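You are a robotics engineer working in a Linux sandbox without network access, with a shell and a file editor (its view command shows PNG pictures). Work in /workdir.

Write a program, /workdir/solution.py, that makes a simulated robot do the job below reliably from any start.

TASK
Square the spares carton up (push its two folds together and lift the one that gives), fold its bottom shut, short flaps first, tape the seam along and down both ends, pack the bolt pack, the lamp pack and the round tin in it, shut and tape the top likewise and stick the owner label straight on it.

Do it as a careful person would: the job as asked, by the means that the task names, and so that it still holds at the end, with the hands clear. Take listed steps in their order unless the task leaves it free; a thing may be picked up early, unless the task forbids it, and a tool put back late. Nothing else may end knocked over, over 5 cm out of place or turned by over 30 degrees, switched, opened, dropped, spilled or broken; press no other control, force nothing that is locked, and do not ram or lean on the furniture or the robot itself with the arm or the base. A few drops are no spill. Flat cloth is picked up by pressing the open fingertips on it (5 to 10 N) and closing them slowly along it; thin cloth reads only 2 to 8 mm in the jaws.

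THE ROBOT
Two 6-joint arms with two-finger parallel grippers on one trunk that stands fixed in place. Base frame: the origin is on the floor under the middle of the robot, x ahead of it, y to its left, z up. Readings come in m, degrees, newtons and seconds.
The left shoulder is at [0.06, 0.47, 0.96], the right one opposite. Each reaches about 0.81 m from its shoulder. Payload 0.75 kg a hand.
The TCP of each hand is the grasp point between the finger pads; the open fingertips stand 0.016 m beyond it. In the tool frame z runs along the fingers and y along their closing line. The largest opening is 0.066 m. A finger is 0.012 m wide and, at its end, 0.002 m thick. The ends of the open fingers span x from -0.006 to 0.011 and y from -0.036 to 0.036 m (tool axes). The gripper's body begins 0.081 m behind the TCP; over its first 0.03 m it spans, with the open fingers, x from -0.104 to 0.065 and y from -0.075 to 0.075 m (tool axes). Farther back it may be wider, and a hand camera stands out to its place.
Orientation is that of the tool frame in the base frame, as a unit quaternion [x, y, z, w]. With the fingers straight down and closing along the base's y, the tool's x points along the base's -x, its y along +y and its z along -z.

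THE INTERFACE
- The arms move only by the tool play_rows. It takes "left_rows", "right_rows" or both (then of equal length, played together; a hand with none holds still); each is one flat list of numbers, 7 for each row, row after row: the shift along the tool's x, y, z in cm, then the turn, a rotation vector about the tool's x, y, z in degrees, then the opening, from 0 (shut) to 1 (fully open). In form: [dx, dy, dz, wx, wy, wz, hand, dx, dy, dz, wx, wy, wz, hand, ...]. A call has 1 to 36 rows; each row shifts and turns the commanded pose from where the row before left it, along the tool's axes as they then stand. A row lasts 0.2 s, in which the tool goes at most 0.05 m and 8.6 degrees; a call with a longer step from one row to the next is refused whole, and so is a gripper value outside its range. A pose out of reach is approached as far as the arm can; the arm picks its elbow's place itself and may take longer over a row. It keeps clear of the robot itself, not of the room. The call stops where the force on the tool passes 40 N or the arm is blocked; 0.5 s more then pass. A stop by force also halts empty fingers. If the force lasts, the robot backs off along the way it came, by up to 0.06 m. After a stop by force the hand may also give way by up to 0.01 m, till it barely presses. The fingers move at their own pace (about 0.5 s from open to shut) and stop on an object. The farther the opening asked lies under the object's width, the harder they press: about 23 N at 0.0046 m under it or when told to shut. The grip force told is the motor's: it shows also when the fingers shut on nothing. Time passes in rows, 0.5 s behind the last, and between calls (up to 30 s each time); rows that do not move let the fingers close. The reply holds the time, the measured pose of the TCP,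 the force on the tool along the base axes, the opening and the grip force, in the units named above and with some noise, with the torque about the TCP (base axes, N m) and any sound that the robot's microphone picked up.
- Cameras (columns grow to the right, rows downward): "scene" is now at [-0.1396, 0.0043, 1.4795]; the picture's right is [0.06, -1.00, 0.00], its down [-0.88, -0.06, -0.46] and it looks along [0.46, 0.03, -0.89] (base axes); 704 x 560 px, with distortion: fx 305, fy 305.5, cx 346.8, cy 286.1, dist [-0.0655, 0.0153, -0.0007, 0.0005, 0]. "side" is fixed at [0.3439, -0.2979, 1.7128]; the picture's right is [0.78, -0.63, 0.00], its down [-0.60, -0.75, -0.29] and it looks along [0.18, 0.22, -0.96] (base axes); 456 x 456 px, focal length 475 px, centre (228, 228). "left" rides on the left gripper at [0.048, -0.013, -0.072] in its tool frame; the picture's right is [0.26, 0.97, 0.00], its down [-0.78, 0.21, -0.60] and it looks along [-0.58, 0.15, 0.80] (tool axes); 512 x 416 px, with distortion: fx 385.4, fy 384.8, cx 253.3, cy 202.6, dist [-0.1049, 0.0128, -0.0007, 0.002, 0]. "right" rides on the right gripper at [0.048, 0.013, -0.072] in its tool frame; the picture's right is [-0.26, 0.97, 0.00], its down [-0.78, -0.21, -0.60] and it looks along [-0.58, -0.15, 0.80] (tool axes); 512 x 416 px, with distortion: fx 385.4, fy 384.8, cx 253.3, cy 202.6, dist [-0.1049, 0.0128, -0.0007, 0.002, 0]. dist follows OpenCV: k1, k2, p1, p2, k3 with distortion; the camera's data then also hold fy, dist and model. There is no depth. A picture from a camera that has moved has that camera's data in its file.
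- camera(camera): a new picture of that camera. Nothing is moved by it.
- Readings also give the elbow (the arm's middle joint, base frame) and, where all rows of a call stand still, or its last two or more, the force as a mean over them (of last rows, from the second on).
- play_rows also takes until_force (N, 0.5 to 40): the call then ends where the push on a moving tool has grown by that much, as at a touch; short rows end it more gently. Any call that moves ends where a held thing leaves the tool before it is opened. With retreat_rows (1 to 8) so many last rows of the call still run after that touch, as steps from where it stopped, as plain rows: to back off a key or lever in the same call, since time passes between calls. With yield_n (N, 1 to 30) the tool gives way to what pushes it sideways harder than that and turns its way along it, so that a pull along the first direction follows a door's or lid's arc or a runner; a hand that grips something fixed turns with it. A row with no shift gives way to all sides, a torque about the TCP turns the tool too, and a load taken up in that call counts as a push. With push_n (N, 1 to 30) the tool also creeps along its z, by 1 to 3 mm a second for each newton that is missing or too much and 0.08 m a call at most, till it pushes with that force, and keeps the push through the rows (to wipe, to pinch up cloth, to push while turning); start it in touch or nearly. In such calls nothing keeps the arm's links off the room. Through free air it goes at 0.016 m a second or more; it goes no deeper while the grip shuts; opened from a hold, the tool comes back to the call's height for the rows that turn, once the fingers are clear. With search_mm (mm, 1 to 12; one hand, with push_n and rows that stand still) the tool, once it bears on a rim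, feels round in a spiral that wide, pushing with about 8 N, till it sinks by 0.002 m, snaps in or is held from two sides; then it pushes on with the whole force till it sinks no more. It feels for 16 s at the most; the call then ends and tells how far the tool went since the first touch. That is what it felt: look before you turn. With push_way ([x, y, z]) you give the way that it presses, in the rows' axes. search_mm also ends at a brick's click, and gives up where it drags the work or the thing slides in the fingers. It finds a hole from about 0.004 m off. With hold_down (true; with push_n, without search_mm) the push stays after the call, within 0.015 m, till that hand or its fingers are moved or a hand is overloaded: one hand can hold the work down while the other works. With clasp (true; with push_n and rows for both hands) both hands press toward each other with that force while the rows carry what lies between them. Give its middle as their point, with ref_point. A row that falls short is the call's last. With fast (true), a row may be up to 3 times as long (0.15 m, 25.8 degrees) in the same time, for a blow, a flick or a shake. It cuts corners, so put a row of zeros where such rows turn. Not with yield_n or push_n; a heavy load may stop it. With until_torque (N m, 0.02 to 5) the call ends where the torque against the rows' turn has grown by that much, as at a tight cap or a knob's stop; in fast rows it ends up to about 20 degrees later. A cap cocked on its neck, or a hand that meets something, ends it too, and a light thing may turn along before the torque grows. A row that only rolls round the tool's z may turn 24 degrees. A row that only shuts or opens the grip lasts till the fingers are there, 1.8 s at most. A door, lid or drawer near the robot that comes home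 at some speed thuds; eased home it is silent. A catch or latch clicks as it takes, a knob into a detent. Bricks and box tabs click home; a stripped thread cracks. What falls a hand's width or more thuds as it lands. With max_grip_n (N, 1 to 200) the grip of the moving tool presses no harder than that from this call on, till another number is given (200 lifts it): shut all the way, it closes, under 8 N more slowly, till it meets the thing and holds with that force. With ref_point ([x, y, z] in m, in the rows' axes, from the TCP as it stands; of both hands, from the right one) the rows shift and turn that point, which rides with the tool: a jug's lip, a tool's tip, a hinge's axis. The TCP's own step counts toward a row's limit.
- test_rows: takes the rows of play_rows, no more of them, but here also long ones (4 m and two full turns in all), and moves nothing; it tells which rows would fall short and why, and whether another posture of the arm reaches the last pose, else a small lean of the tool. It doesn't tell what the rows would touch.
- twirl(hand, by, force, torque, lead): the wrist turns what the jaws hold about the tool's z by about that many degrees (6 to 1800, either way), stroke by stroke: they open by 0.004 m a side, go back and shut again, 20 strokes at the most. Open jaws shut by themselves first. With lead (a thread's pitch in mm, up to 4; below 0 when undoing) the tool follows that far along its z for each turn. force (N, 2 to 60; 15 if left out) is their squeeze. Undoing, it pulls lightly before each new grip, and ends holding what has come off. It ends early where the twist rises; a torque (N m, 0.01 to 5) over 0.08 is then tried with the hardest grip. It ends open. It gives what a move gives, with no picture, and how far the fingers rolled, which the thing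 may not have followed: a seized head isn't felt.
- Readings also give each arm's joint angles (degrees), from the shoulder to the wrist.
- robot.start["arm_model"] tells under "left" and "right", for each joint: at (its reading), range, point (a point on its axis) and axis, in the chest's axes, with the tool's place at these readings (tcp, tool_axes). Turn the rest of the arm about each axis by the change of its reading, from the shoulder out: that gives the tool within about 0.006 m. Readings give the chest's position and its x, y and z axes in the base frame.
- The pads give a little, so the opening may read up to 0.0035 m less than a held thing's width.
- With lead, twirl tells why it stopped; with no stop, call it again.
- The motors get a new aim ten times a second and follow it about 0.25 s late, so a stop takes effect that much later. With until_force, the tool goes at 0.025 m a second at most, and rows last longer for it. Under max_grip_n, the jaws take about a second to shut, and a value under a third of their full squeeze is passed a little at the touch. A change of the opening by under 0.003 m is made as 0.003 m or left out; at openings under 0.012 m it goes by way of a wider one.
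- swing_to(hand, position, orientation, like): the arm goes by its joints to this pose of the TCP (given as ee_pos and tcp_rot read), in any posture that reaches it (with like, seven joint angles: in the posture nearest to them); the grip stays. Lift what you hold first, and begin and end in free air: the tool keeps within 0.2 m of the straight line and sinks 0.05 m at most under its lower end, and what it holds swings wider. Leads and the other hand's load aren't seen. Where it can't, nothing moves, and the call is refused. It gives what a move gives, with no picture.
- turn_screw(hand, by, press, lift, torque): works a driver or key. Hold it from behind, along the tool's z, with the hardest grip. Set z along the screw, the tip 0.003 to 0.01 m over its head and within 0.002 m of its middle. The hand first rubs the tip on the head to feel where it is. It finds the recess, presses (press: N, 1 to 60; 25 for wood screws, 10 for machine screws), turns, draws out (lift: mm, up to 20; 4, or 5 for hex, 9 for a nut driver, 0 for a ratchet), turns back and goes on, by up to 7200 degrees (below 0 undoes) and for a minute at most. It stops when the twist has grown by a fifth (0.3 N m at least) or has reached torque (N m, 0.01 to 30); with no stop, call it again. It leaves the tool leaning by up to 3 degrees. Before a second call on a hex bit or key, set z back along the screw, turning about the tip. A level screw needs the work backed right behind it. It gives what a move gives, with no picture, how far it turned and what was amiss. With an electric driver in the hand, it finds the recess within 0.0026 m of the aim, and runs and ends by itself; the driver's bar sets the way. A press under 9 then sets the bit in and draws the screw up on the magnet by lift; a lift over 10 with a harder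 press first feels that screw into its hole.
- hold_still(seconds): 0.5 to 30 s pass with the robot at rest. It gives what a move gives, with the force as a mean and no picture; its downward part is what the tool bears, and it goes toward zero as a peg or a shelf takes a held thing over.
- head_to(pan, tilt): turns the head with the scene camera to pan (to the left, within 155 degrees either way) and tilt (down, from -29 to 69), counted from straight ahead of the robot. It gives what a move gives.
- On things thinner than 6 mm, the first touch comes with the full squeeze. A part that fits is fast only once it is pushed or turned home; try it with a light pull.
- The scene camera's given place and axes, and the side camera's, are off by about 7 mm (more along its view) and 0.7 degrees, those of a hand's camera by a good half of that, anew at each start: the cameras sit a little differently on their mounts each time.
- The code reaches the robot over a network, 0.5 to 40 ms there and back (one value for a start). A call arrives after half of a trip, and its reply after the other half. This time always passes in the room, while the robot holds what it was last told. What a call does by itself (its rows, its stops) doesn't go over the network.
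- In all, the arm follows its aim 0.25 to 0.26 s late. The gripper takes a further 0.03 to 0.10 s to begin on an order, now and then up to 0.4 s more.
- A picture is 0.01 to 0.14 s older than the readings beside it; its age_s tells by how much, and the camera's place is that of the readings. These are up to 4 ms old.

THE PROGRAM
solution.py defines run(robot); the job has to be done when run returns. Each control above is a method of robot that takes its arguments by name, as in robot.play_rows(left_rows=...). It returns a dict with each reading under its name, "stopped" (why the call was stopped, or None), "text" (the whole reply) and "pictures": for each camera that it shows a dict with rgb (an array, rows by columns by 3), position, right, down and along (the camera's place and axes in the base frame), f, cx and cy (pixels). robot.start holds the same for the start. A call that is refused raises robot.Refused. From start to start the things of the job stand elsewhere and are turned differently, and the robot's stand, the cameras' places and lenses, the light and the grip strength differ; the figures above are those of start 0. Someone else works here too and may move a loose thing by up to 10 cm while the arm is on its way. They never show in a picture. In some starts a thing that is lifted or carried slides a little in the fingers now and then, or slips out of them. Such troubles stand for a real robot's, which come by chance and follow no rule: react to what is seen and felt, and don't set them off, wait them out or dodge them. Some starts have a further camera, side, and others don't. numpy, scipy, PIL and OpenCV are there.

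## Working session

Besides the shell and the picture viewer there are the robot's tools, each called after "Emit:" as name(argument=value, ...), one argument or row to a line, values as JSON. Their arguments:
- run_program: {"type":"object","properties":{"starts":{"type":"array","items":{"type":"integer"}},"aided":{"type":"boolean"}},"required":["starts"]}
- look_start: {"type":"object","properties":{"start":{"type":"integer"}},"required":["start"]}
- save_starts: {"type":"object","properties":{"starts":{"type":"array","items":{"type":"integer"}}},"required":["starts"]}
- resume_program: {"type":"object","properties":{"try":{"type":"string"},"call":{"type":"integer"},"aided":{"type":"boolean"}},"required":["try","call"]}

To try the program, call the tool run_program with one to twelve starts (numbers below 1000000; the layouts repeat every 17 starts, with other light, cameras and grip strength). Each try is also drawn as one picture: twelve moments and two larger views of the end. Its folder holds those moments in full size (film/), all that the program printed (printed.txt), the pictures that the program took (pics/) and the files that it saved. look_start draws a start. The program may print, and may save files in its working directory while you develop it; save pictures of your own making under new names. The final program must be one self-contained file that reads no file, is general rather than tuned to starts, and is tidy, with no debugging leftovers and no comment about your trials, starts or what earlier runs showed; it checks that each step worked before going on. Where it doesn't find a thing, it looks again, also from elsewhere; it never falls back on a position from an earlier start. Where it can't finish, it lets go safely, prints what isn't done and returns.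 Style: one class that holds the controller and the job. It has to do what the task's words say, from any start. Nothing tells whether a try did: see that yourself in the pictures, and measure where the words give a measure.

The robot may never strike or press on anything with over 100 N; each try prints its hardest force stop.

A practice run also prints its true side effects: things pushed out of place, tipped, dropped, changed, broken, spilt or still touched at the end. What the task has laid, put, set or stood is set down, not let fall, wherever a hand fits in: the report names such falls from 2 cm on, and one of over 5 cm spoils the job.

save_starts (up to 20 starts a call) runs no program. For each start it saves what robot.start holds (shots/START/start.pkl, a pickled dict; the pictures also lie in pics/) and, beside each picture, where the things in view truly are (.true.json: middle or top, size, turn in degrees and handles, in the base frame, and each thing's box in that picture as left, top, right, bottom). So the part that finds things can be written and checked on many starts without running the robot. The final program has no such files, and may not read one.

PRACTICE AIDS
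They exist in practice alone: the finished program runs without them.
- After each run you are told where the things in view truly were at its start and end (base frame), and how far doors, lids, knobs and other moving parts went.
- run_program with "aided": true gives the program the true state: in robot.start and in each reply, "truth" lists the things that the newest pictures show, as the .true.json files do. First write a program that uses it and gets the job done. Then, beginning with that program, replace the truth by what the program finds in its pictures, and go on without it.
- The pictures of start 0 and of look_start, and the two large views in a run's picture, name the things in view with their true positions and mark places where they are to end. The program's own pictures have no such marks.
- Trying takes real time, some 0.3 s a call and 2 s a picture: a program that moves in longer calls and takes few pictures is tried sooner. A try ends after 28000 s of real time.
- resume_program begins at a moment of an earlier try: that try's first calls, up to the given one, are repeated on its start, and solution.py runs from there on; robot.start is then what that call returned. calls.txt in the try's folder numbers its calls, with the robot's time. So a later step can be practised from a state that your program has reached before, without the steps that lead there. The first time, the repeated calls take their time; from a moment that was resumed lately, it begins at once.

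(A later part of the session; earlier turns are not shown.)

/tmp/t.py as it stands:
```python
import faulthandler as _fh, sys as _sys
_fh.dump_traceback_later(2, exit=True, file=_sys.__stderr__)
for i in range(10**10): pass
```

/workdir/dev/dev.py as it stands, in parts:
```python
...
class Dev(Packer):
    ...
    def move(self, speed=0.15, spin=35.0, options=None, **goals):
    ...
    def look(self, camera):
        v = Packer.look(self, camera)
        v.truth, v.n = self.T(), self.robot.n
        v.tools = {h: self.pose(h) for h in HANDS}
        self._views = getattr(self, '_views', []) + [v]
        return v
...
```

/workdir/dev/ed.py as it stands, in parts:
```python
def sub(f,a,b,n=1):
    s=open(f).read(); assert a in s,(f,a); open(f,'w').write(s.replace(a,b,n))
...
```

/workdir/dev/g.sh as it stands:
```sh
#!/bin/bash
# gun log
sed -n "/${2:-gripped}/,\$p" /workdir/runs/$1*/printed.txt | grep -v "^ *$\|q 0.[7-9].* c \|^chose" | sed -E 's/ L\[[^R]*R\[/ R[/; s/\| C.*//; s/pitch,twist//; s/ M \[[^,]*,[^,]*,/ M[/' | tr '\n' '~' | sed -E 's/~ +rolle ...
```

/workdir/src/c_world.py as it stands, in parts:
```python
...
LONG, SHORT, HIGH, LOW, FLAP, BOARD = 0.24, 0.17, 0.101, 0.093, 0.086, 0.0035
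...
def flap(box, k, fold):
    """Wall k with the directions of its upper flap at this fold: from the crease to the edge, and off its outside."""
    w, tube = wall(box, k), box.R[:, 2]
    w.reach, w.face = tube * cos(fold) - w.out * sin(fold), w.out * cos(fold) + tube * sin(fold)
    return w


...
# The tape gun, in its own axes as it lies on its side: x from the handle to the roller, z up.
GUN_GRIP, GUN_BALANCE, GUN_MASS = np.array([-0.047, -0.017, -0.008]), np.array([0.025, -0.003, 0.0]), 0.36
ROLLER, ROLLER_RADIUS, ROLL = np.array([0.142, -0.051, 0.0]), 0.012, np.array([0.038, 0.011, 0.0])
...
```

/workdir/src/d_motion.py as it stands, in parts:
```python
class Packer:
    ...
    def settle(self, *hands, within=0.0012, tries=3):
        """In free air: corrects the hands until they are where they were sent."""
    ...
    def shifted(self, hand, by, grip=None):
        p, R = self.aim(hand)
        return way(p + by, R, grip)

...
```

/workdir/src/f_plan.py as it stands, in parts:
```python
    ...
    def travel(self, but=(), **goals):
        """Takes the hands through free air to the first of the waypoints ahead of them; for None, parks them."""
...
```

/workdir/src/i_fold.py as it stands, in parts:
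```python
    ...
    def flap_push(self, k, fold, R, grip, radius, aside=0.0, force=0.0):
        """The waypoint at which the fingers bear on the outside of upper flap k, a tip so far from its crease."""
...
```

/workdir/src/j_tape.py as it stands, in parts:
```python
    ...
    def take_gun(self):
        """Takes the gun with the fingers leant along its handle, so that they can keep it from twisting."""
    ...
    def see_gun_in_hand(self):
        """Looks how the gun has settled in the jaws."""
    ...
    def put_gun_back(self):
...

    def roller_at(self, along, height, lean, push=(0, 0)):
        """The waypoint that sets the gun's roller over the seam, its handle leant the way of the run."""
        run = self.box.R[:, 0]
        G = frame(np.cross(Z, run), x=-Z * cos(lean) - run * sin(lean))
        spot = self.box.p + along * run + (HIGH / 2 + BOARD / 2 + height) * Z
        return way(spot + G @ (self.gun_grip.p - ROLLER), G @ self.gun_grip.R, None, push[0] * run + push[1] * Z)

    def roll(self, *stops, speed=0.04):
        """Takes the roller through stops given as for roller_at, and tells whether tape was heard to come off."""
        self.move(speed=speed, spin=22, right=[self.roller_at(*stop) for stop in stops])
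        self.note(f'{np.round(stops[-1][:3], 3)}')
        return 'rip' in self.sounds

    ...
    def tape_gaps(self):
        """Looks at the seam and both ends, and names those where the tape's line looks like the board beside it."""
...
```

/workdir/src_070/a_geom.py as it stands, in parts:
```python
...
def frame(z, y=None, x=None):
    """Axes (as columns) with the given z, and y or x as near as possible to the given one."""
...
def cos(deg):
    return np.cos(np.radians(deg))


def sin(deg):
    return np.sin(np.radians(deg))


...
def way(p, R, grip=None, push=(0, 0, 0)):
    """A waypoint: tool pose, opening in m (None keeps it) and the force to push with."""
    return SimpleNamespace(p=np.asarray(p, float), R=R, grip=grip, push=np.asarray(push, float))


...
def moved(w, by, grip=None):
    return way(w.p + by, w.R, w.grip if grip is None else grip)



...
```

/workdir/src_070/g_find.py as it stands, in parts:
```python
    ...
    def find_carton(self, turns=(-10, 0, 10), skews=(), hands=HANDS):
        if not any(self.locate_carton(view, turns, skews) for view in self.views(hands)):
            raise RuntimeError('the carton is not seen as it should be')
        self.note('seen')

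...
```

```bash
cd /workdir && cat > dev/x.py <<'EOF'
GUN_GRIP = np.array([-0.047, -0.017, 0.001])
def main(b):
    b.take_gun()
    r, far = ROLLER_RADIUS, -LONG / 2 - BOARD - ROLLER_RADIUS
    beside = [(far - 0.02, 0.035, 24), (far - 0.02, -0.005, 16), (far - 0.015, -0.058, 8)]
    b.travel(but=('gun',), right=[b.roller_at(*stop) for stop in (*beside, (far, r, 0), (-far, r, 15), (-far, -0.06, 55))])
    b.see_gun_in_hand()
    b.roll(*beside, speed=0.1)
    b.settle('right')
    F = 8
    b.roll((far, -0.055, 6, (F, 0)), (far, -0.045, 7, (F, 0)))
    b.roll((far, -0.03, 8, (F, 0)))
    b.roll((far, -0.010, 9, (F, 0)))
    b.roll((far - .012, -0.002, 8), (far - 0.006, r + 0.014, 4))
    b.see_gun_in_hand()
    b.roll((far + 0.027, r + 0.012, 0), (far + 0.032, r, 0, (0.5, -6)))
    b.roll((-0.035, r, 0, (0.5, -7)))
    w = flap(b.box, 3, -42)
    rest = b.flap_push(3, 90, frame(w.along * sin(-20) - w.reach * cos(-20), y=w.face), 0.0, 0.03, 0.02)
    b.move(speed=0.08, left=[b.shifted('left', 0.015 * Z), moved(rest, 0.015 * Z), rest, way(rest.p, rest.R, push=-12 * Z)])
    near = -far
    b.roll((near - 0.042, r, 4, (0.5, -7)), (near - 0.02, r, 12, (0, -4)), speed=0.05)
    b.roll((near, r, 35), (near + 0.007, 0.002, 55), (near + 0.007, -0.002, 57))
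    b.roll((near, 0.002, 57, (-F, 0)))
    b.roll((near, -0.015, 57, (-F, 0)), speed=0.03)
    b.roll((near, -0.038, 55, (-F, 0)), speed=0.03)
    for lean in (50, 45, 40, 35):
        b.roll((near - 0.003 * (55 - lean) / 5, -0.042, lean, (-F, 0)))
        if 'snap' in b.sounds: break
    b.roll((near + 0.04, -0.045, 33), (near + 0.05, 0.04, 20), speed=0.08)
    b.look('scene')
QUIET = True
EOF
echo "RESUME = ('071_start37', 97)" > dev/r.py; ./mk dev/x.py dev/r.py
```

```text
(no output)
```

Emit:
resume_program(
  try="071_start37",
  call=97,
  aided=true,
)

```text
start 37: the program ran to its end; ended at 190 s after 6 calls; force stops 0; side effects: spares carton is still touched; spares carton right bottom is still touched; spares carton front bottom is still touched; spares carton back bottom is still touched; picture: runs/074_start37/film.png
truly, at the start (base frame, m): spares carton middle [0.495, 0.05, 0.722], turned -90.0 degrees; bolt pack middle [0.435, 0.268, 0.737], turned -21.0 degrees; spares carton inside top [0.45, 0.05, 0.808], turned -90.0 degrees; lamp pack middle [0.35, -0.357, 0.74], turned -79.0 degrees; round tin middle [0.387, 0.455, 0.735], turned 65.0 degrees; owner label middle [0.535, 0.265, 0.795], turned -90.0 degrees; spares carton back bottom flap middle [0.401, -0.12, 0.732], turned to 0.0 degrees (shut 90.0, open 0.0); spares carton front bottom flap middle [0.401, 0.05, 0.722], turned to 0.0 degrees (shut 90.0, open 0.0); spares carton left bottom flap middle [0.405, 0.085, 0.729], turned to 0.0 degrees (shut 90.0, open 0.0); label feeder middle [0.561, 0.265, 0.757], turned -90.0 degrees; spares carton back wall middle [0.495, -0.12, 0.732], turned to 178.0 degrees (shut 90.0, open 0.0); spares carton left wall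 middle [0.495, 0.085, 0.729], turned to 2.0 degrees (shut 90.0, open 0.0); spares carton back top flap middle [0.589, -0.12, 0.732], turned to 0.0 degrees (shut 90.0, open 0.0); spares carton left top flap middle [0.585, 0.085, 0.729], turned to 0.0 degrees (shut 90.0, open 0.0); spares carton front top flap middle [0.589, 0.05, 0.722], turned to 0.0 degrees (shut 90.0, open 0.0)
truly, at the end (base frame, m): spares carton middle [0.565, -0.488, 0.794], turned 146.0 degrees; bolt pack middle [0.435, 0.268, 0.737], turned -21.0 degrees; spares carton inside top [0.556, -0.492, 0.892], turned 146.0 degrees; lamp pack middle [0.651, -0.572, 0.74], turned -8.0 degrees; round tin middle [0.387, 0.455, 0.735], turned 65.0 degrees; owner label middle [0.535, 0.265, 0.795], turned -90.0 degrees; spares carton front bottom flap middle [0.594, -0.438, 0.861], turned to 38.5 degrees (shut 90.0, open 0.0); spares carton right bottom flap middle [0.483, -0.452, 0.884], turned to 103.8 degrees (shut 90.0, open 0.0); spares carton right wall middle [0.432, -0.455, 0.862], turned to 87.9 degrees (shut 90.0, open 0.0); red tape gun middle [0.613, -0.387, 0.75], turned 47.0 degrees; spares carton left bottom flap middle [0.62, -0.533, 0.894], turned to 93.7 degrees (shut 90.0, open 0.0); spares carton front top flap middle [0.521, -0.558, 0.748], turned to 4.4 degrees (shut 90.0, open 0.0); spares carton right top flap middle [0.391, -0.52, 0.815], turned to -1.5 degrees (shut 90.0, open 0.0); spares carton back bottom flap middle [0.545, -0.488, 0.991], turned to -0.4 degrees (shut 90.0, open 0.0); spares carton back wall middle [0.503, -0.556, 0.942], turned to 92.1 degrees (shut 90.0, open 0.0); spares carton left wall middle [0.635, -0.59, 0.875], turned to 87.9 degrees (shut 90.0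, open 0.0)
truly, parts that move: spares carton back bottom flap turns from 90 (shut) to 0 (open) degrees: 0 at the start, -0.4 to 0 on the way, -0.4 at the end; spares carton front bottom flap turns from 90 (shut) to 0 (open) degrees: 0 at the start, -0.2 to 38.7 on the way, 38.5 at the end; spares carton left bottom flap turns from 90 (shut) to 0 (open) degrees: 0 at the start, 0 to 115.9 on the way, 93.7 at the end; spares carton back wall turns from 90 (shut) to 0 (open) degrees: 178 at the start, 90.1 to 178 on the way, 92.1 at the end; spares carton left wall turns from 90 (shut) to 0 (open) degrees: 2 at the start, 2 to 89.9 on the way, 87.9 at the end; spares carton back top flap turns from 90 (shut) to 0 (open) degrees: 0 at the start, 0 to 0.8 on the way, 0.8 at the end; spares carton left top flap turns from 90 (shut) to 0 (open) degrees: 0 at the start, -1.2 to 0 on the way, -1.2 at the end; spares carton front top flap turns from 90 (shut) to 0 (open) degrees: 0 at the start, 0 to 4.4 on the way, 4.4 at the end
```

```bash
cd /workdir && grep -v "^ *$" runs/074_start37/printed.txt | cut -c1-200 | head -20; wc -l runs/071_start37/calls.txt runs/074_start37/calls.txt; sed -n '1,3p;84,100p' runs/071_start37/calls.txt | cut -c1-130; echo; sed -n '1,3p;84,100p' runs/074_start37/calls.txt | cut -c1-130
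```

```text
chose right room 0.0080 cost 0.0014
  gun by right: [ 574.4 -368.8    9. ] q 0.00 c 0.00
  gun by scene: [ 649.1 -389.4   88.9] q 0.83 c 0.76
  File "solution.py", line 1179, in approach
    (ways, *rest), old = plan(), self.things[name]
                         ~~~~^^
  File "solution.py", line 1652, in <lambda>
    ways, _ = self.grasp('right', 'gun', lambda: self.gun_ways(GUN_GRIP, tilt), 0.022, 10)
                                                 ~~~~~~~~~~~~~^^^^^^^^^^^^^^^^
  File "solution.py", line 1640, in gun_ways
    return self.choose('right', options, self.around('gun'), 0.008)
           ~~~~~~~~~~~^^^^^^^^^^^^^^^^^^^^^^^^^^^^^^^^^^^^^^^^^^^^^
  File "solution.py", line 1033, in choose
    raise RuntimeError(f'the {hand} arm does not reach the work')
RuntimeError: the right arm does not reach the work
 151 runs/071_start37/calls.txt
 103 runs/074_start37/calls.txt
 254 total
1 1.1 s head_to
2 4.6 s play_rows
3 4.7 s camera
84 160.4 s play_rows
85 161.4 s play_rows
86 164.6 s play_rows
87 164.6 s camera
88 168.7 s play_rows
89 168.7 s camera
90 170.0 s play_rows
91 171.4 s play_rows
92 172.7 s play_rows
93 175.7 s play_rows
94 177.2 s play_rows
95 178.2 s play_rows
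96 179.3 s play_rows
97 181.3 s play_rows
98 183.5 s play_rows
99 187.9 s play_rows
100 189.4 s play_rows

1 1.1 s head_to
2 4.6 s play_rows
3 4.7 s camera
84 160.4 s play_rows
85 161.4 s play_rows
86 164.6 s play_rows
87 164.6 s camera
88 168.7 s play_rows
89 168.7 s camera
90 170.0 s play_rows
91 171.4 s play_rows
92 172.7 s play_rows
93 175.7 s play_rows
94 177.2 s play_rows
95 178.2 s play_rows
96 179.3 s play_rows
97 181.3 s play_rows
98 187.2 s play_rows
99 187.9 s play_rows
100 188.7 s play_rows
```

View /workdir/runs/074_start37/film.png

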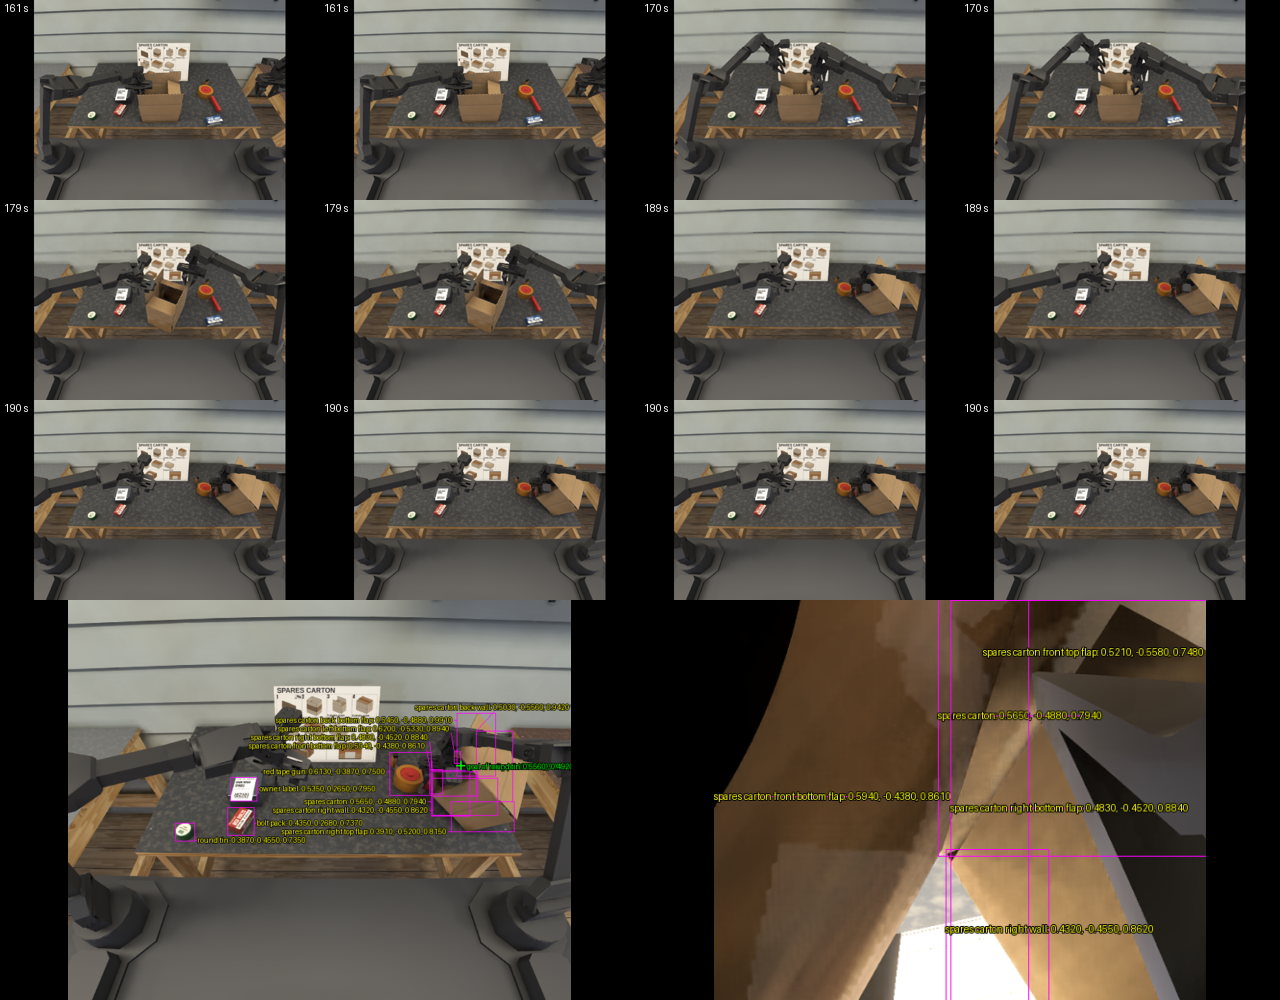

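```bash
cd /workdir && python3 dev/t.py 071 | sed -n 1,12p | cut -c1-160; sed -n '101,115p' runs/071_start37/calls.txt | tr '\n' ';'; grep -n "gun by\|^#1[01]" runs/071_start37/printed.txt | cut -c1-100
```

```text
== 071_start37
carton C[437 0 856] h90 r0 t0 s91 q 0.83
carton C[437 0 856] h90 r0 t0 s91 q 0.84
#92 pinched L[523 89 974]e[-1 0 0]F[5 -3 0]w3 R[349 -76 980]e[-1 -3 4]F[-3 -2 1]w3 | C[435 -5 857] h90 r0 t0 s92 lb95 rb66
#97 held L[358 70 1028]e[-3 -3 1]F[1 -1 -3]w40 R[451 -151 919]e[0 0 6]F[1 1 6]w25 | C[420 -54 856] h155 r-0 t0 s92 rb91
#99 folded L[496 -9 903]e[-1 2 -2]F[2 2 17]w66 | C[417 -59 856] h155 r0 t0 s92 bb90
#103 folded L[500 -5 903]e[3 6 -2]F[-7 10 16]w66 R[445 -140 902]e[2 -2 -2]F[-3 -6 17]w66 | C[422 -57 856] h157 r-0 t0 s92 bt5 fb90
#106 astride L[388 -34 925]e[1 3 -2]F[-1 1 25]w54
gun by right: [ 573.6 -365.6 10.2] q 0.78 c 0.75
gun by right: [ 574.5 -364.4 10.6] q 0.94 c 0.90
#115 gripped R[531 -390 741]e[0 0 0]F[-1 -1 3]w25
carton C[422 -54 856] h157 r0 t0 s90 q 0.88
101 195.5 s play_rows;102 196.2 s play_rows;103 200.6 s play_rows;104 202.2 s play_rows;105 204.8 s play_rows;106 207.8 s play_rows;107 208.9 s play_rows;108 211.1 s play_rows;109 211.9 s play_rows;110 212.6 s play_rows;111 213.4 s play_rows;112 213.4 s camera;113 218.5 s play_rows;114 218.5 s camera;115 221.0 s play_rows;10:#103 folded L[500 -5 903]e[3 6 -2]F[-7 10 16]w66 R[445 -140 902]e[2 -2 -2]F[-3 -6 17]w66 | C[422 
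11:#106 astride L[388 -34 925]e[1 3 -2]F[-1 1 25]w54 R[445 -139 902]e[2 -1 -2]F[-1 -4 15]w66 | C[423
13:  gun by right: [ 573.6 -365.6   10.2] q 0.78 c 0.75
14:  gun by right: [ 574.5 -364.4   10.6] q 0.94 c 0.90
15:#115 gripped L[387 -35 925]e[0 1 -2]F[1 -3 25]w54 R[531 -390 741]e[0 0 0]F[-1 -1 3]w25 | C[422 -5
17:#117 raised L[387 -35 925]e[0 1 -2]F[0 -1 26]w54 R[499 -391 846]e[1 -3 -1]F[7 1 -6]w23 | C[422 -5
19:#118 regripped L[387 -35 925]e[0 1 -2]F[1 -1 26]w54 R[498 -391 846]e[0 -2 -1]F[10 2 -5]w23 | C[42
21:#119 lifted L[387 -35 925]e[0 1 -2]F[1 -1 26]w54 R[470 -390 969]e[0 -3 2]F[11 0 -5]w22 | C[422 -5
```

```bash
cd /workdir && echo "RESUME = ('071_start37', 107)" > dev/r.py; ./mk dev/x.py dev/r.py; sed -n '/def hold_flaps/,/^    def shut/p' src/i_fold.py | head -40
```

```text
    def hold_flaps(self, folds):
        """Pushes the left long flap down through these folds, until a left finger bears on each long flap."""
        ways = [self.outer_push((3, 0.03, -42, 1), fold, 0, 0.055, max(0, fold - 45) / 7.5, 0.06) for fold in folds]
        self.travel(left=[moved(ways[0], 0.03 * Z)] + ways)
        self.move(speed=0.06, left=ways + [way(ways[-1].p, ways[-1].R, push=-15 * Z)])
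        self.box.flaps[0] = 90
        self.note('astride')
        if np.linalg.norm(self.miss('left')) > 0.016:
            raise RuntimeError('the long flaps do not lie shut')

    def shut(self):
```

Emit:
resume_program(
  try="071_start37",
  call=107,
  aided=true,
)

```text
start 37: the program ran to its end; ended at 269 s after 36 calls; force stops 0; side effects: spares carton back bottom is still touched; spares tape gun is still touched; picture: runs/075_start37/film.png
truly, at the start (base frame, m): spares carton middle [0.495, 0.05, 0.722], turned -90.0 degrees; bolt pack middle [0.435, 0.268, 0.737], turned -21.0 degrees; spares carton inside top [0.45, 0.05, 0.808], turned -90.0 degrees; lamp pack middle [0.35, -0.357, 0.74], turned -79.0 degrees; round tin middle [0.387, 0.455, 0.735], turned 65.0 degrees; owner label middle [0.535, 0.265, 0.795], turned -90.0 degrees; spares carton back bottom flap middle [0.401, -0.12, 0.732], turned to 0.0 degrees (shut 90.0, open 0.0); spares carton front bottom flap middle [0.401, 0.05, 0.722], turned to 0.0 degrees (shut 90.0, open 0.0); spares carton left bottom flap middle [0.405, 0.085, 0.729], turned to 0.0 degrees (shut 90.0, open 0.0); label feeder middle [0.561, 0.265, 0.757], turned -90.0 degrees; spares carton back wall middle [0.495, -0.12, 0.732], turned to 178.0 degrees (shut 90.0, open 0.0); spares carton left wall middle [0.495, 0.085, 0.729], turned to 2.0 degrees (shut 90.0, open 0.0); spares carton back top flap middle [0.589, -0.12, 0.732], turned to 0.0 degrees (shut 90.0, open 0.0); spares carton left top flap middle [0.585, 0.085, 0.729], turned to 0.0 degrees (shut 90.0, open 0.0); spares carton front top flap middle [0.589, 0.05, 0.722], turned to 0.0 degrees (shut 90.0, open 0.0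)
truly, at the end (base frame, m): spares carton middle [0.384, -0.138, 0.856], turned -23.0 degrees; bolt pack middle [0.435, 0.268, 0.737], turned -21.0 degrees; spares carton inside top [0.418, -0.058, 0.901], turned -23.0 degrees; lamp pack middle [0.35, -0.357, 0.74], turned -79.0 degrees; round tin middle [0.387, 0.455, 0.735], turned 65.0 degrees; owner label middle [0.535, 0.265, 0.795], turned -90.0 degrees; spares carton back bottom flap middle [0.441, -0.02, 0.907], turned to 90.3 degrees (shut 90.0, open 0.0); spares carton back wall middle [0.458, 0.019, 0.856], turned to 92.2 degrees (shut 90.0, open 0.0); red tape gun middle [0.246, 0.014, 1.109], turned -44.0 degrees; spares carton left bottom flap middle [0.348, -0.03, 0.9], turned to 94.7 degrees (shut 90.0, open 0.0); spares carton front bottom flap middle [0.401, -0.098, 0.907], turned to 90.4 degrees (shut 90.0, open 0.0); spares carton right bottom flap middle [0.494, -0.089, 0.903], turned to 90.5 degrees (shut 90.0, open 0.0); spares carton left wall middle [0.309, -0.012, 0.856], turned to 87.8 degrees (shut 90.0, open 0.0); spares carton back top flap middle [0.457, 0.017, 0.763], turned to 2.9 degrees (shut 90.0, open 0.0); spares carton right wall middle [0.534, -0.107, 0.856], turned to 87.8 degrees (shut 90.0, open 0.0); spares carton left top flap middle [0.308, -0.011, 0.766], turned to -1.2 degrees (shut 90.0, open 0.0)
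truly, parts that move: spares carton back bottom flap turns from 90 (shut) to 0 (open) degrees: 0 at the start, -0.3 to 90.3 on the way, 90.3 at the end; spares carton front bottom flap turns from 90 (shut) to 0 (open) degrees: 0 at the start, -0.2 to 90.4 on the way, 90.4 at the end; spares carton left bottom flap turns from 90 (shut) to 0 (open) degrees: 0 at the start, 0 to 94.8 on the way, 94.7 at the end; spares carton back wall turns from 90 (shut) to 0 (open) degrees: 178 at the start, 92.2 to 178 on the way, 92.2 at the end; spares carton left wall turns from 90 (shut) to 0 (open) degrees: 2 at the start, 2 to 87.8 on the way, 87.8 at the end; spares carton back top flap turns from 90 (shut) to 0 (open) degrees: 0 at the start, -1.2 to 6.1 on the way, 2.9 at the end; spares carton left top flap turns from 90 (shut) to 0 (open) degrees: 0 at the start, -1.2 to 0 on the way, -1.2 at the end; spares carton front top flap turns from 90 (shut) to 0 (open) degrees: 0 at the start, -1.7 to 3.3 on the way, -0.6 at the end
```

```bash
cd /workdir && dev/g.sh 075 "gripped" | head -40
```

```text
#115 gripped R[528 -391 750]e[-1 0 0]F[-4 -1 5]w25 
 carton by scene: C[422 -54 856] h157 r0 t0 s90 q 0.90
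#117 raised R[499 -391 855]e[1 -3 0]F[9 1 -5]w22 ro [-368 262 -161] grip [-52 -13 1] [-1.1 -0.2] lean 56 M[ -0.01] w 0.022 9.7
#118 regripped R[498 -391 855]e[0 -3 0]F[10 1 -5]w22 ro [-367 262 -162] grip [-52 -12 1] [-0.8 -0.2] lean 55 M[ -0.09] w 0.0218 20.0
#119 lifted R[469 -389 973]e[0 -3 3]F[11 -1 -5]w22 ro [-182 353 -126] grip [-56 -14 -4] [-0.9 -0.0] lean 10 M[ -0.03] w 0.0218 21.2
 gun in hand [-55.2 -17. -1.8 33.2] q 0.90
#121 in hand R[524 -97 1135]e[1 -1 5]F[1 0 -8]w22 ro [-163 5 34] grip [-56 -21 -5] [-0.7 -0.4] lean 24 M[ -0.26] w 0.0218 21.1
#122 [-0.151 -0.058 8. ] R[569 -118 1054]e[2 -6 3]F[-10 -5 -4]w22 ro [-155 7 -53] grip [-54 -19 -5] [-0.9 -0.5] lean 8 M[ -0.07] w 0.0218 20.4
 #125 heard: rip
#125 [-0.136 -0.045 7. ] R[542 -92 1058]e[-14 16 -5]F[6 -2 -10]w25 ro [-137 -2 -50] grip [-56 -19 -5] [-2.1 10.1] lean 13 M[ 0.71] w 0.0246 21.4
#126 [-0.136 -0.03 8. ] R[539 -90 1074]e[-15 17 -4]F[6 -2 -9]w25 ro [-136 -4 -34] grip [-56 -19 -4] [-2.0 10.1] lean 14 M[ 0.72] w 0.0246 21.3
 #127 heard: rip
#127 [-0.136 -0.01 9. ] R[535 -89 1095]e[-16 16 -3]F[4 -1 -10]w25 ro [-135 -5 -12] grip [-55 -19 -5] [-1.5 10.1] lean 15 M[ 0.78] w 0.0246 20.7
#128 [-0.142 0.026 4. ] R[569 -111 1135]e[-3 3 1]F[-12 -5 -9]w22 ro [-141 -2 24] grip [-58 -20 -6] [0.2 0.1] lean 4 M[ 0.04] w 0.0218 21.0
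 gun in hand [-58.5 -17.1 -2.7 33.9] q 0.73
#129 in hand R[569 -111 1135]e[-3 3 1]F[-12 -5 -9]w22 ro [-141 -2 24] grip [-58 -20 -6] [-0.5 0.1] lean 4 M[ 0.04] w 0.0218 21.0
 #130 heard: rip
#130 [-0.104 0.012 0. ] R[547 -104 1119]e[-2 0 -2]F[11 4 6]w22 ro [-102 3 11] grip [-58 -20 -7] [-0.3 0.0] lean 0 M[ -0.25] w 0.0218 20.3
 #131 heard: rip rip
#131 [-0.035 0.012 0. ] R[486 -76 1118]e[-1 1 -3]F[9 4 7]w22 ro [-33 1 11] grip [-57 -20 -6] [-0.5 -0.3] lean -1 M[ -0.21] w 0.0218 20.6
 #133 heard: rip rip rip
#133 [0.116 0.012 12. ] R[307 -2 1120]e[-1 2 -4]F[4 8 0]w22 ro [121 1 11] grip [-56 -21 -5] [-0.8 -0.7] lean 11 M[ -0.13] w 0.0218 20.2
#134 [0.143 -0.002 57. ] R[152 63 1045]e[-1 2 0]F[0 1 -2]w22 ro [148 -2 0] grip [-57 -23 -3] [-0.4 -1.1] lean 55 M[ -0.39] w 0.0218 20.6
#135 [0.136 0.002 57. ] R[174 58 1054]e[14 -1 5]F[-8 12 -1]w23 ro [131 8 4] grip [-57 -23 -4] [-3.7 -6.5] lean 53 M[ -0.86] w 0.0233 21.1
#136 [0.136 -0.015 57. ] R[169 61 1047]e[10 2 16]F[-7 5 8]w23 ro [130 7 4] grip [-57 -23 -3] [-5.1 -5.4] lean 56 M[ -0.15] w 0.023 20.7
#137 [0.136 -0.038 55. ] R[161 63 1036]e[-3 6 23]F[-11 9 12]w22 ro [130 3 4] grip [-56 -23 -2] [-6.2 -0.2] lean 60 M[ 0.2] w 0.0218 21.1
#138 [0.132 -0.042 50. ] R[171 55 1050]e[-8 5 28]F[-11 10 8]w22 ro [131 4 4] grip [-55 -22 -2] [-6.4 -0.1] lean 55 M[ 0.13] w 0.0218 20.8
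#139 [0.13 -0.042 45. ] R[185 50 1063]e[-10 6 31]F[-11 6 9]w22 ro [130 5 4] grip [-55 -22 -2] [-6.9 -0.6] lean 49 M[ -0.19] w 0.0218 20.7
#140 [0.126 -0.042 40. ] R[203 42 1077]e[-8 5 35]F[-10 11 13]w22 ro [131 3 4] grip [-54 -22 -2] [-6.8 -2.8] lean 42 M[ -0.43] w 0.0221 20.5
 #141 heard: snap
#141 [0.124 -0.042 35. ] R[237 26 1071]e[9 -4 21]F[-7 4 4]w25 ro [135 20 -21] grip [-53 -22 -3] [-8.2 -10.9] lean 29 M[ -0.5] w 0.0246 20.7
#142 [0.186 0.04 20. ] R[216 36 1151]e[-1 2 2]F[-1 0 -9]w22 ro [197 16 50] grip [-51 -22 -2] [-6.9 -2.9] lean 17 M[ -0.16] w 0.0221 21.0
```

```bash
cd /workdir && cat > dev/x.py <<'EOF'
def main(b):
    r, near = ROLLER_RADIUS, LONG / 2 + BOARD + ROLLER_RADIUS
    L = 62
    b.roll((near + 0.007, -0.014, L))
    b.roll((near, -0.014, L, (-3, 0)))
    b.roll((near, -0.010, L, (-5, 0)))
    b.roll((near, -0.005, L, (-7, 0)))
    b.roll((near, -0.015, L, (-7, 0)), speed=0.03)
    b.roll((near, -0.027, L, (-7, 0)), speed=0.03)
    b.roll((near, -0.04, L, (-7, 0)), speed=0.03)
    for lean in (56, 51, 46, 41, 36):
        b.roll((near, -0.042, lean, (-6, 0)))
        if 'snap' in b.sounds: break
    b.roll((near + 0.04, -0.045, 40), (near + 0.05, 0.04, 20), speed=0.08)
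    b.move(left=b.shifted('left', [0, 0.03, 0.05]))
    b.put_gun_back()
    b.travel(left=None)
    b.find_carton()
    print(b.tape_gaps())
QUIET = True
EOF
echo "RESUME = ('075_start37', 134)" > dev/r.py; ./mk dev/x.py dev/r.py
```

```text
(no output)
```

Emit:
resume_program(
  try="075_start37",
  call=134,
  aided=true,
)

```text
start 37: the program ran to its end; ended at 293 s after 22 calls; force stops 0; side effects: none; picture: runs/076_start37/film.png
truly, at the start (base frame, m): spares carton middle [0.495, 0.05, 0.722], turned -90.0 degrees; bolt pack middle [0.435, 0.268, 0.737], turned -21.0 degrees; spares carton inside top [0.45, 0.05, 0.808], turned -90.0 degrees; lamp pack middle [0.35, -0.357, 0.74], turned -79.0 degrees; round tin middle [0.387, 0.455, 0.735], turned 65.0 degrees; owner label middle [0.535, 0.265, 0.795], turned -90.0 degrees; spares carton back bottom flap middle [0.401, -0.12, 0.732], turned to 0.0 degrees (shut 90.0, open 0.0); spares carton front bottom flap middle [0.401, 0.05, 0.722], turned to 0.0 degrees (shut 90.0, open 0.0); spares carton left bottom flap middle [0.405, 0.085, 0.729], turned to 0.0 degrees (shut 90.0, open 0.0); label feeder middle [0.561, 0.265, 0.757], turned -90.0 degrees; spares carton back wall middle [0.495, -0.12, 0.732], turned to 178.0 degrees (shut 90.0, open 0.0); spares carton left wall middle [0.495, 0.085, 0.729], turned to 2.0 degrees (shut 90.0, open 0.0); spares carton back top flap middle [0.589, -0.12, 0.732], turned to 0.0 degrees (shut 90.0, open 0.0); spares carton left top flap middle [0.585, 0.085, 0.729], turned to 0.0 degrees (shut 90.0, open 0.0); spares carton front top flap middle [0.589, 0.05, 0.722], turned to 0.0 degrees (shut 90.0, open 0.0)
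truly, at the end (base frame, m): spares carton middle [0.38, -0.123, 0.856], turned -23.0 degrees; bolt pack middle [0.435, 0.268, 0.737], turned -21.0 degrees; spares carton inside top [0.413, -0.043, 0.901], turned -23.0 degrees; lamp pack middle [0.35, -0.357, 0.74], turned -79.0 degrees; round tin middle [0.387, 0.455, 0.735], turned 65.0 degrees; owner label middle [0.535, 0.265, 0.795], turned -90.0 degrees; spares carton right bottom flap middle [0.489, -0.073, 0.903], turned to 90.3 degrees (shut 90.0, open 0.0); spares carton right wall middle [0.529, -0.091, 0.856], turned to 87.7 degrees (shut 90.0, open 0.0); spares carton front bottom flap middle [0.396, -0.083, 0.907], turned to 90.3 degrees (shut 90.0, open 0.0); spares carton right top flap middle [0.529, -0.091, 0.767], turned to -0.1 degrees (shut 90.0, open 0.0); spares carton back bottom flap middle [0.436, -0.005, 0.907], turned to 90.3 degrees (shut 90.0, open 0.0); spares carton back wall middle [0.453, 0.035, 0.856], turned to 92.3 degrees (shut 90.0, open 0.0); spares carton front top flap middle [0.38, -0.122, 0.763], turned to 0.3 degrees (shut 90.0, open 0.0); spares carton left bottom flap middle [0.343, -0.015, 0.9], turned to 94.7 degrees (shut 90.0, open 0.0); red tape gun middle [0.568, -0.381, 0.749], turned -5.0 degrees; spares carton left wall middle [0.304, 0.003, 0.856], turned to 87.7 degrees (shut 90.0, open 0.0)
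truly, parts that move: spares carton back bottom flap turns from 90 (shut) to 0 (open) degrees: 0 at the start, 0 to 90.3 on the way, 90.3 at the end; spares carton front bottom flap turns from 90 (shut) to 0 (open) degrees: 0 at the start, 0 to 90.4 on the way, 90.3 at the end; spares carton left bottom flap turns from 90 (shut) to 0 (open) degrees: 0 at the start, 0 to 94.8 on the way, 94.7 at the end; spares carton back wall turns from 90 (shut) to 0 (open) degrees: 178 at the start, 92.3 to 178 on the way, 92.3 at the end; spares carton left wall turns from 90 (shut) to 0 (open) degrees: 2 at the start, 2 to 87.7 on the way, 87.7 at the end; spares carton back top flap turns from 90 (shut) to 0 (open) degrees: 0 at the start, 0 to 0 on the way, 0 at the end; spares carton left top flap turns from 90 (shut) to 0 (open) degrees: 0 at the start, -1.2 to 0 on the way, -1.2 at the end; spares carton front top flap turns from 90 (shut) to 0 (open) degrees: 0 at the start, -0.6 to 1.2 on the way, 0.3 at the end
```

```bash
cd /workdir && dev/g.sh 076 "#135" | head -40; ls runs/076*/pics | grep png
```

```text
#135 [0.143 -0.014 62. ] R[141 68 1019]e[-1 3 0]F[0 2 -1]w22 ro [147 -2 -13] grip [-57 -22 -3] [-0.8 -1.1] lean 61 M[ -0.42] w 0.0218 20.8
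#136 [0.136 -0.014 62. ] R[154 63 1020]e[5 0 1]F[-5 12 -6]w22 ro [135 0 -14] grip [-58 -23 -3] [-0.6 -2.7] lean 60 M[ -0.66] w 0.0222 21.1
#137 [0.136 -0.01 62. ] R[158 62 1023]e[9 -1 1]F[-4 1 -10]w23 ro [134 4 -15] grip [-59 -23 -4] [-1.5 -4.9] lean 58 M[ -0.69] w 0.0228 20.9
#138 [0.136 -0.005 62. ] R[162 62 1028]e[13 -1 0]F[-3 2 -10]w24 ro [136 6 -17] grip [-59 -23 -4] [-2.0 -8.3] lean 56 M[ -0.87] w 0.0236 20.5
#139 [0.136 -0.015 62. ] R[164 61 1016]e[15 -2 -2]F[-4 3 0]w24 ro [136 8 -31] grip [-59 -23 -3] [-2.6 -9.1] lean 55 M[ -0.76] w 0.0238 20.5
#140 [0.136 -0.027 62. ] R[164 62 1003]e[15 -1 -2]F[-3 2 0]w24 ro [136 9 -42] grip [-59 -23 -4] [-3.0 -9.0] lean 55 M[ -0.86] w 0.0238 21.2
#141 [0.136 -0.04 62. ] R[165 60 991]e[16 -2 -2]F[-2 4 -1]w24 ro [136 10 -56] grip [-58 -22 -4] [-3.2 -9.3] lean 55 M[ -0.89] w 0.0239 21.3
#142 [0.136 -0.042 56. ] R[178 53 1007]e[16 -4 0]F[-3 10 -7]w24 ro [137 11 -54] grip [-58 -23 -3] [-3.0 -9.5] lean 49 M[ -0.45] w 0.0239 22.1
#143 [0.136 -0.042 51. ] R[190 50 1020]e[17 -3 0]F[-2 11 -6]w24 ro [137 12 -52] grip [-58 -23 -4] [-3.7 -9.6] lean 44 M[ -0.51] w 0.0239 20.5
 #144 heard: snap
#144 [0.136 -0.042 46. ] R[201 44 1030]e[15 -3 -1]F[-4 11 -6]w24 ro [139 11 -51] grip [-58 -23 -4] [-3.2 -9.5] lean 39 M[ -0.62] w 0.0239 21.0
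#145 [0.186 0.04 20. ] R[217 36 1152]e[-1 2 3]F[0 1 -8]w24 ro [213 4 43] grip [-56 -22 -5] [-2.2 -8.5] lean 12 M[ -0.08] w 0.0238 20.6
#148 on its head R[496 -390 864]e[3 1 7]F[9 1 -3]w23 ro [-375 286 -161] grip [-59 -13 0] [2.9 -3.8] lean 53 M[ -0.32] w 0.0226 21.4
#149 laid R[518 -390 750]e[0 2 4]F[-10 -1 11]w22 ro [-420 256 -167] grip [-49 -13 1] [-32.8 1.4] lean 89 M[ -0.16] w 0.0218 9.8
 carton by scene: C[417 -40 856] h158 r0 t0 s91 q 0.93
#153 seen R[517 -392 826]e[-2 1 0]F[0 2 -4]w50 
 tape the seam [0.57 0.58 0.58 0.65]
 tape the near end [0.01 0.02 0.02 0.09]
 tape the far end [0.32 0.36 0.37 0.41]
['the near end']
189_scene.png
190_scene.png
192_right.png
```

```bash
cd /workdir && python3 - <<'EOF'
exec(open('dev/ed.py').read())
sub('src/j_tape.py', "def roller_at(self, along, height, lean, push=(0, 0)):", "def roller_at(self, along, height, lean, push=(0, 0), across=0.0):")
sub('src/j_tape.py', "spot = self.box.p + along * run + (HIGH / 2 + BOARD / 2 + height) * Z", "spot = self.box.p + self.box.R @ [along, across, HIGH / 2 + BOARD / 2 + height]")
sub('src/c_world.py', "np.array([-0.047, -0.017, -0.008])", "np.array([-0.047, -0.017, 0.001])")
EOF
cat > dev/x.py <<'EOF'
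def main(b):
    r, near = ROLLER_RADIUS, LONG / 2 + BOARD + ROLLER_RADIUS
    L = 60; A = -0.004
    b.roll((near + 0.007, -0.014, L, (0, 0), A))
    b.roll((near, -0.014, L, (-3, 0), A), (near, -0.005, L, (-7, 0), A))
    b.roll((near, -0.002, L, (-9, 0), A))
    b.roll((near, -0.002, L, (-11, 0), A))
    b.roll((near, -0.015, L, (-11, 0), A), speed=0.03)
    b.roll((near, -0.027, L, (-11, 0), A), speed=0.03)
    b.roll((near, -0.04, L, (-11, 0), A), speed=0.03)
    for lean in (52, 46, 41, 36):
        b.roll((near, -0.042, lean, (-7, 0), A))
        if 'snap' in b.sounds: break
    b.roll((near + 0.04, -0.045, 40), (near + 0.05, 0.04, 20), speed=0.08)
    b.move(left=b.shifted('left', [0, 0.03, 0.05]))
    b.put_gun_back()
    b.travel(left=None)
    b.find_carton()
    print(b.tape_gaps())
QUIET = True
EOF
./mk dev/x.py dev/r.py
```

```text
(no output)
```

Emit:
resume_program(
  try="075_start37",
  call=134,
  aided=true,
)

```text
start 37: the program ran to its end; ended at 291 s after 20 calls; force stops 0; side effects: none; picture: runs/077_start37/film.png
truly, at the start (base frame, m): spares carton middle [0.495, 0.05, 0.722], turned -90.0 degrees; bolt pack middle [0.435, 0.268, 0.737], turned -21.0 degrees; spares carton inside top [0.45, 0.05, 0.808], turned -90.0 degrees; lamp pack middle [0.35, -0.357, 0.74], turned -79.0 degrees; round tin middle [0.387, 0.455, 0.735], turned 65.0 degrees; owner label middle [0.535, 0.265, 0.795], turned -90.0 degrees; spares carton back bottom flap middle [0.401, -0.12, 0.732], turned to 0.0 degrees (shut 90.0, open 0.0); spares carton front bottom flap middle [0.401, 0.05, 0.722], turned to 0.0 degrees (shut 90.0, open 0.0); spares carton left bottom flap middle [0.405, 0.085, 0.729], turned to 0.0 degrees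 (shut 90.0, open 0.0); label feeder middle [0.561, 0.265, 0.757], turned -90.0 degrees; spares carton back wall middle [0.495, -0.12, 0.732], turned to 178.0 degrees (shut 90.0, open 0.0); spares carton left wall middle [0.495, 0.085, 0.729], turned to 2.0 degrees (shut 90.0, open 0.0); spares carton back top flap middle [0.589, -0.12, 0.732], turned to 0.0 degrees (shut 90.0, open 0.0); spares carton left top flap middle [0.585, 0.085, 0.729], turned to 0.0 degrees (shut 90.0, open 0.0); spares carton front top flap middle [0.589, 0.05, 0.722], turned to 0.0 degrees (shut 90.0, open 0.0)
truly, at the end (base frame, m): spares carton middle [0.381, -0.125, 0.856], turned -23.0 degrees; bolt pack middle [0.435, 0.268, 0.737], turned -21.0 degrees; spares carton inside top [0.415, -0.045, 0.901], turned -23.0 degrees; lamp pack middle [0.35, -0.357, 0.74], turned -79.0 degrees; round tin middle [0.387, 0.455, 0.735], turned 65.0 degrees; owner label middle [0.535, 0.265, 0.795], turned -90.0 degrees; spares carton right wall middle [0.53, -0.093, 0.856], turned to 87.7 degrees (shut 90.0, open 0.0); spares carton right bottom flap middle [0.491, -0.075, 0.903], turned to 90.0 degrees (shut 90.0, open 0.0); spares carton front bottom flap middle [0.398, -0.085, 0.907], turned to 90.3 degrees (shut 90.0, open 0.0); spares carton right top flap middle [0.53, -0.093, 0.767], turned to -0.1 degrees (shut 90.0, open 0.0); spares carton back bottom flap middle [0.437, -0.007, 0.907], turned to 90.3 degrees (shut 90.0, open 0.0); spares carton back wall middle [0.454, 0.033, 0.856], turned to 92.3 degrees (shut 90.0, open 0.0); spares carton front top flap middle [0.381, -0.125, 0.763], turned to 0.4 degrees (shut 90.0, open 0.0); spares carton left bottom flap middle [0.344,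 -0.017, 0.9], turned to 94.7 degrees (shut 90.0, open 0.0); red tape gun middle [0.572, -0.383, 0.749], turned -5.0 degrees; spares carton left wall middle [0.305, 0.001, 0.856], turned to 87.7 degrees (shut 90.0, open 0.0)
truly, parts that move: spares carton back bottom flap turns from 90 (shut) to 0 (open) degrees: 0 at the start, 0 to 90.3 on the way, 90.3 at the end; spares carton front bottom flap turns from 90 (shut) to 0 (open) degrees: 0 at the start, 0 to 90.3 on the way, 90.3 at the end; spares carton left bottom flap turns from 90 (shut) to 0 (open) degrees: 0 at the start, 0 to 94.7 on the way, 94.7 at the end; spares carton back wall turns from 90 (shut) to 0 (open) degrees: 178 at the start, 92.3 to 178 on the way, 92.3 at the end; spares carton left wall turns from 90 (shut) to 0 (open) degrees: 2 at the start, 2 to 87.7 on the way, 87.7 at the end; spares carton back top flap turns from 90 (shut) to 0 (open) degrees: 0 at the start, 0 to 0 on the way, 0 at the end; spares carton left top flap turns from 90 (shut) to 0 (open) degrees: 0 at the start, -1.2 to 0 on the way, -1.2 at the end; spares carton front top flap turns from 90 (shut) to 0 (open) degrees: 0 at the start, 0 to 1.2 on the way, 0.4 at the end
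```

```bash
cd /workdir && dev/g.sh 077 "#135" | head -40; ls runs/077*/pics | grep png
```

```text
#135 [0.143 -0.014 60. ] R[149 69 1021]e[1 2 -3]F[2 -8 -4]w22 ro [145 -5 -15] grip [-57 -22 -3] [-0.9 -1.1] lean 59 M[ -0.41] w 0.0218 20.8
#136 [0.136 -0.005 60. ] R[168 63 1036]e[13 -2 2]F[-4 4 -9]w24 ro [135 -1 -13] grip [-59 -23 -4] [-1.5 -8.1] lean 54 M[ -0.85] w 0.0236 21.0
 #137 heard: rip
#137 [0.136 -0.002 60. ] R[175 60 1036]e[21 -4 0]F[-5 2 -10]w25 ro [137 9 -21] grip [-59 -23 -4] [-3.2 -12.0] lean 50 M[ -0.96] w 0.0251 21.0
#138 [0.136 -0.002 60. ] R[178 60 1038]e[24 -5 1]F[-5 4 -8]w26 ro [138 15 -24] grip [-60 -23 -4] [-4.9 -14.0] lean 49 M[ -1.35] w 0.0258 20.6
 #139 heard: rip
#139 [0.136 -0.015 60. ] R[181 60 1020]e[26 -5 -4]F[-6 3 0]w26 ro [138 16 -42] grip [-59 -23 -5] [-5.3 -14.7] lean 48 M[ -1.19] w 0.0263 21.4
#140 [0.136 -0.027 60. ] R[181 60 1009]e[27 -5 -3]F[-6 5 0]w26 ro [138 19 -53] grip [-59 -22 -5] [-6.0 -14.9] lean 48 M[ -1.26] w 0.0264 20.5
#141 [0.136 -0.04 60. ] R[182 58 997]e[27 -7 -2]F[-4 5 0]w27 ro [139 21 -67] grip [-59 -22 -5] [-5.7 -15.4] lean 48 M[ -1.17] w 0.0266 21.3
 #142 heard: snap
#142 [0.136 -0.042 52. ] R[199 50 1017]e[27 -8 0]F[-1 9 -7]w27 ro [143 19 -63] grip [-59 -22 -5] [-5.7 -15.9] lean 39 M[ -0.33] w 0.0266 22.1
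#143 [0.186 0.04 20. ] R[216 38 1153]e[-1 4 4]F[0 1 -8]w24 ro [216 -5 41] grip [-59 -23 -6] [0.5 -9.7] lean 11 M[ -0.11] w 0.0242 20.5
#146 on its head R[494 -393 863]e[2 -2 6]F[8 2 -3]w23 ro [-377 294 -160] grip [-62 -13 -2] [2.7 -5.6] lean 54 M[ -0.3] w 0.0232 21.3
#147 laid R[520 -391 748]e[1 2 2]F[-5 0 9]w22 ro [-423 258 -167] grip [-51 -13 0] [-32.6 0.2] lean 89 M[ -0.12] w 0.022 9.4
 carton by scene: C[419 -43 856] h158 r0 t0 s91 q 0.92
#151 seen R[516 -391 823]e[-2 2 -4]F[0 0 -3]w50 
 tape the seam [0.57 0.57 0.58 0.64]
 tape the near end [0.64 0.66 0.66 0.67]
 tape the far end [0.31 0.33 0.38 0.42]
[]
187_scene.png
188_scene.png
190_right.png
```

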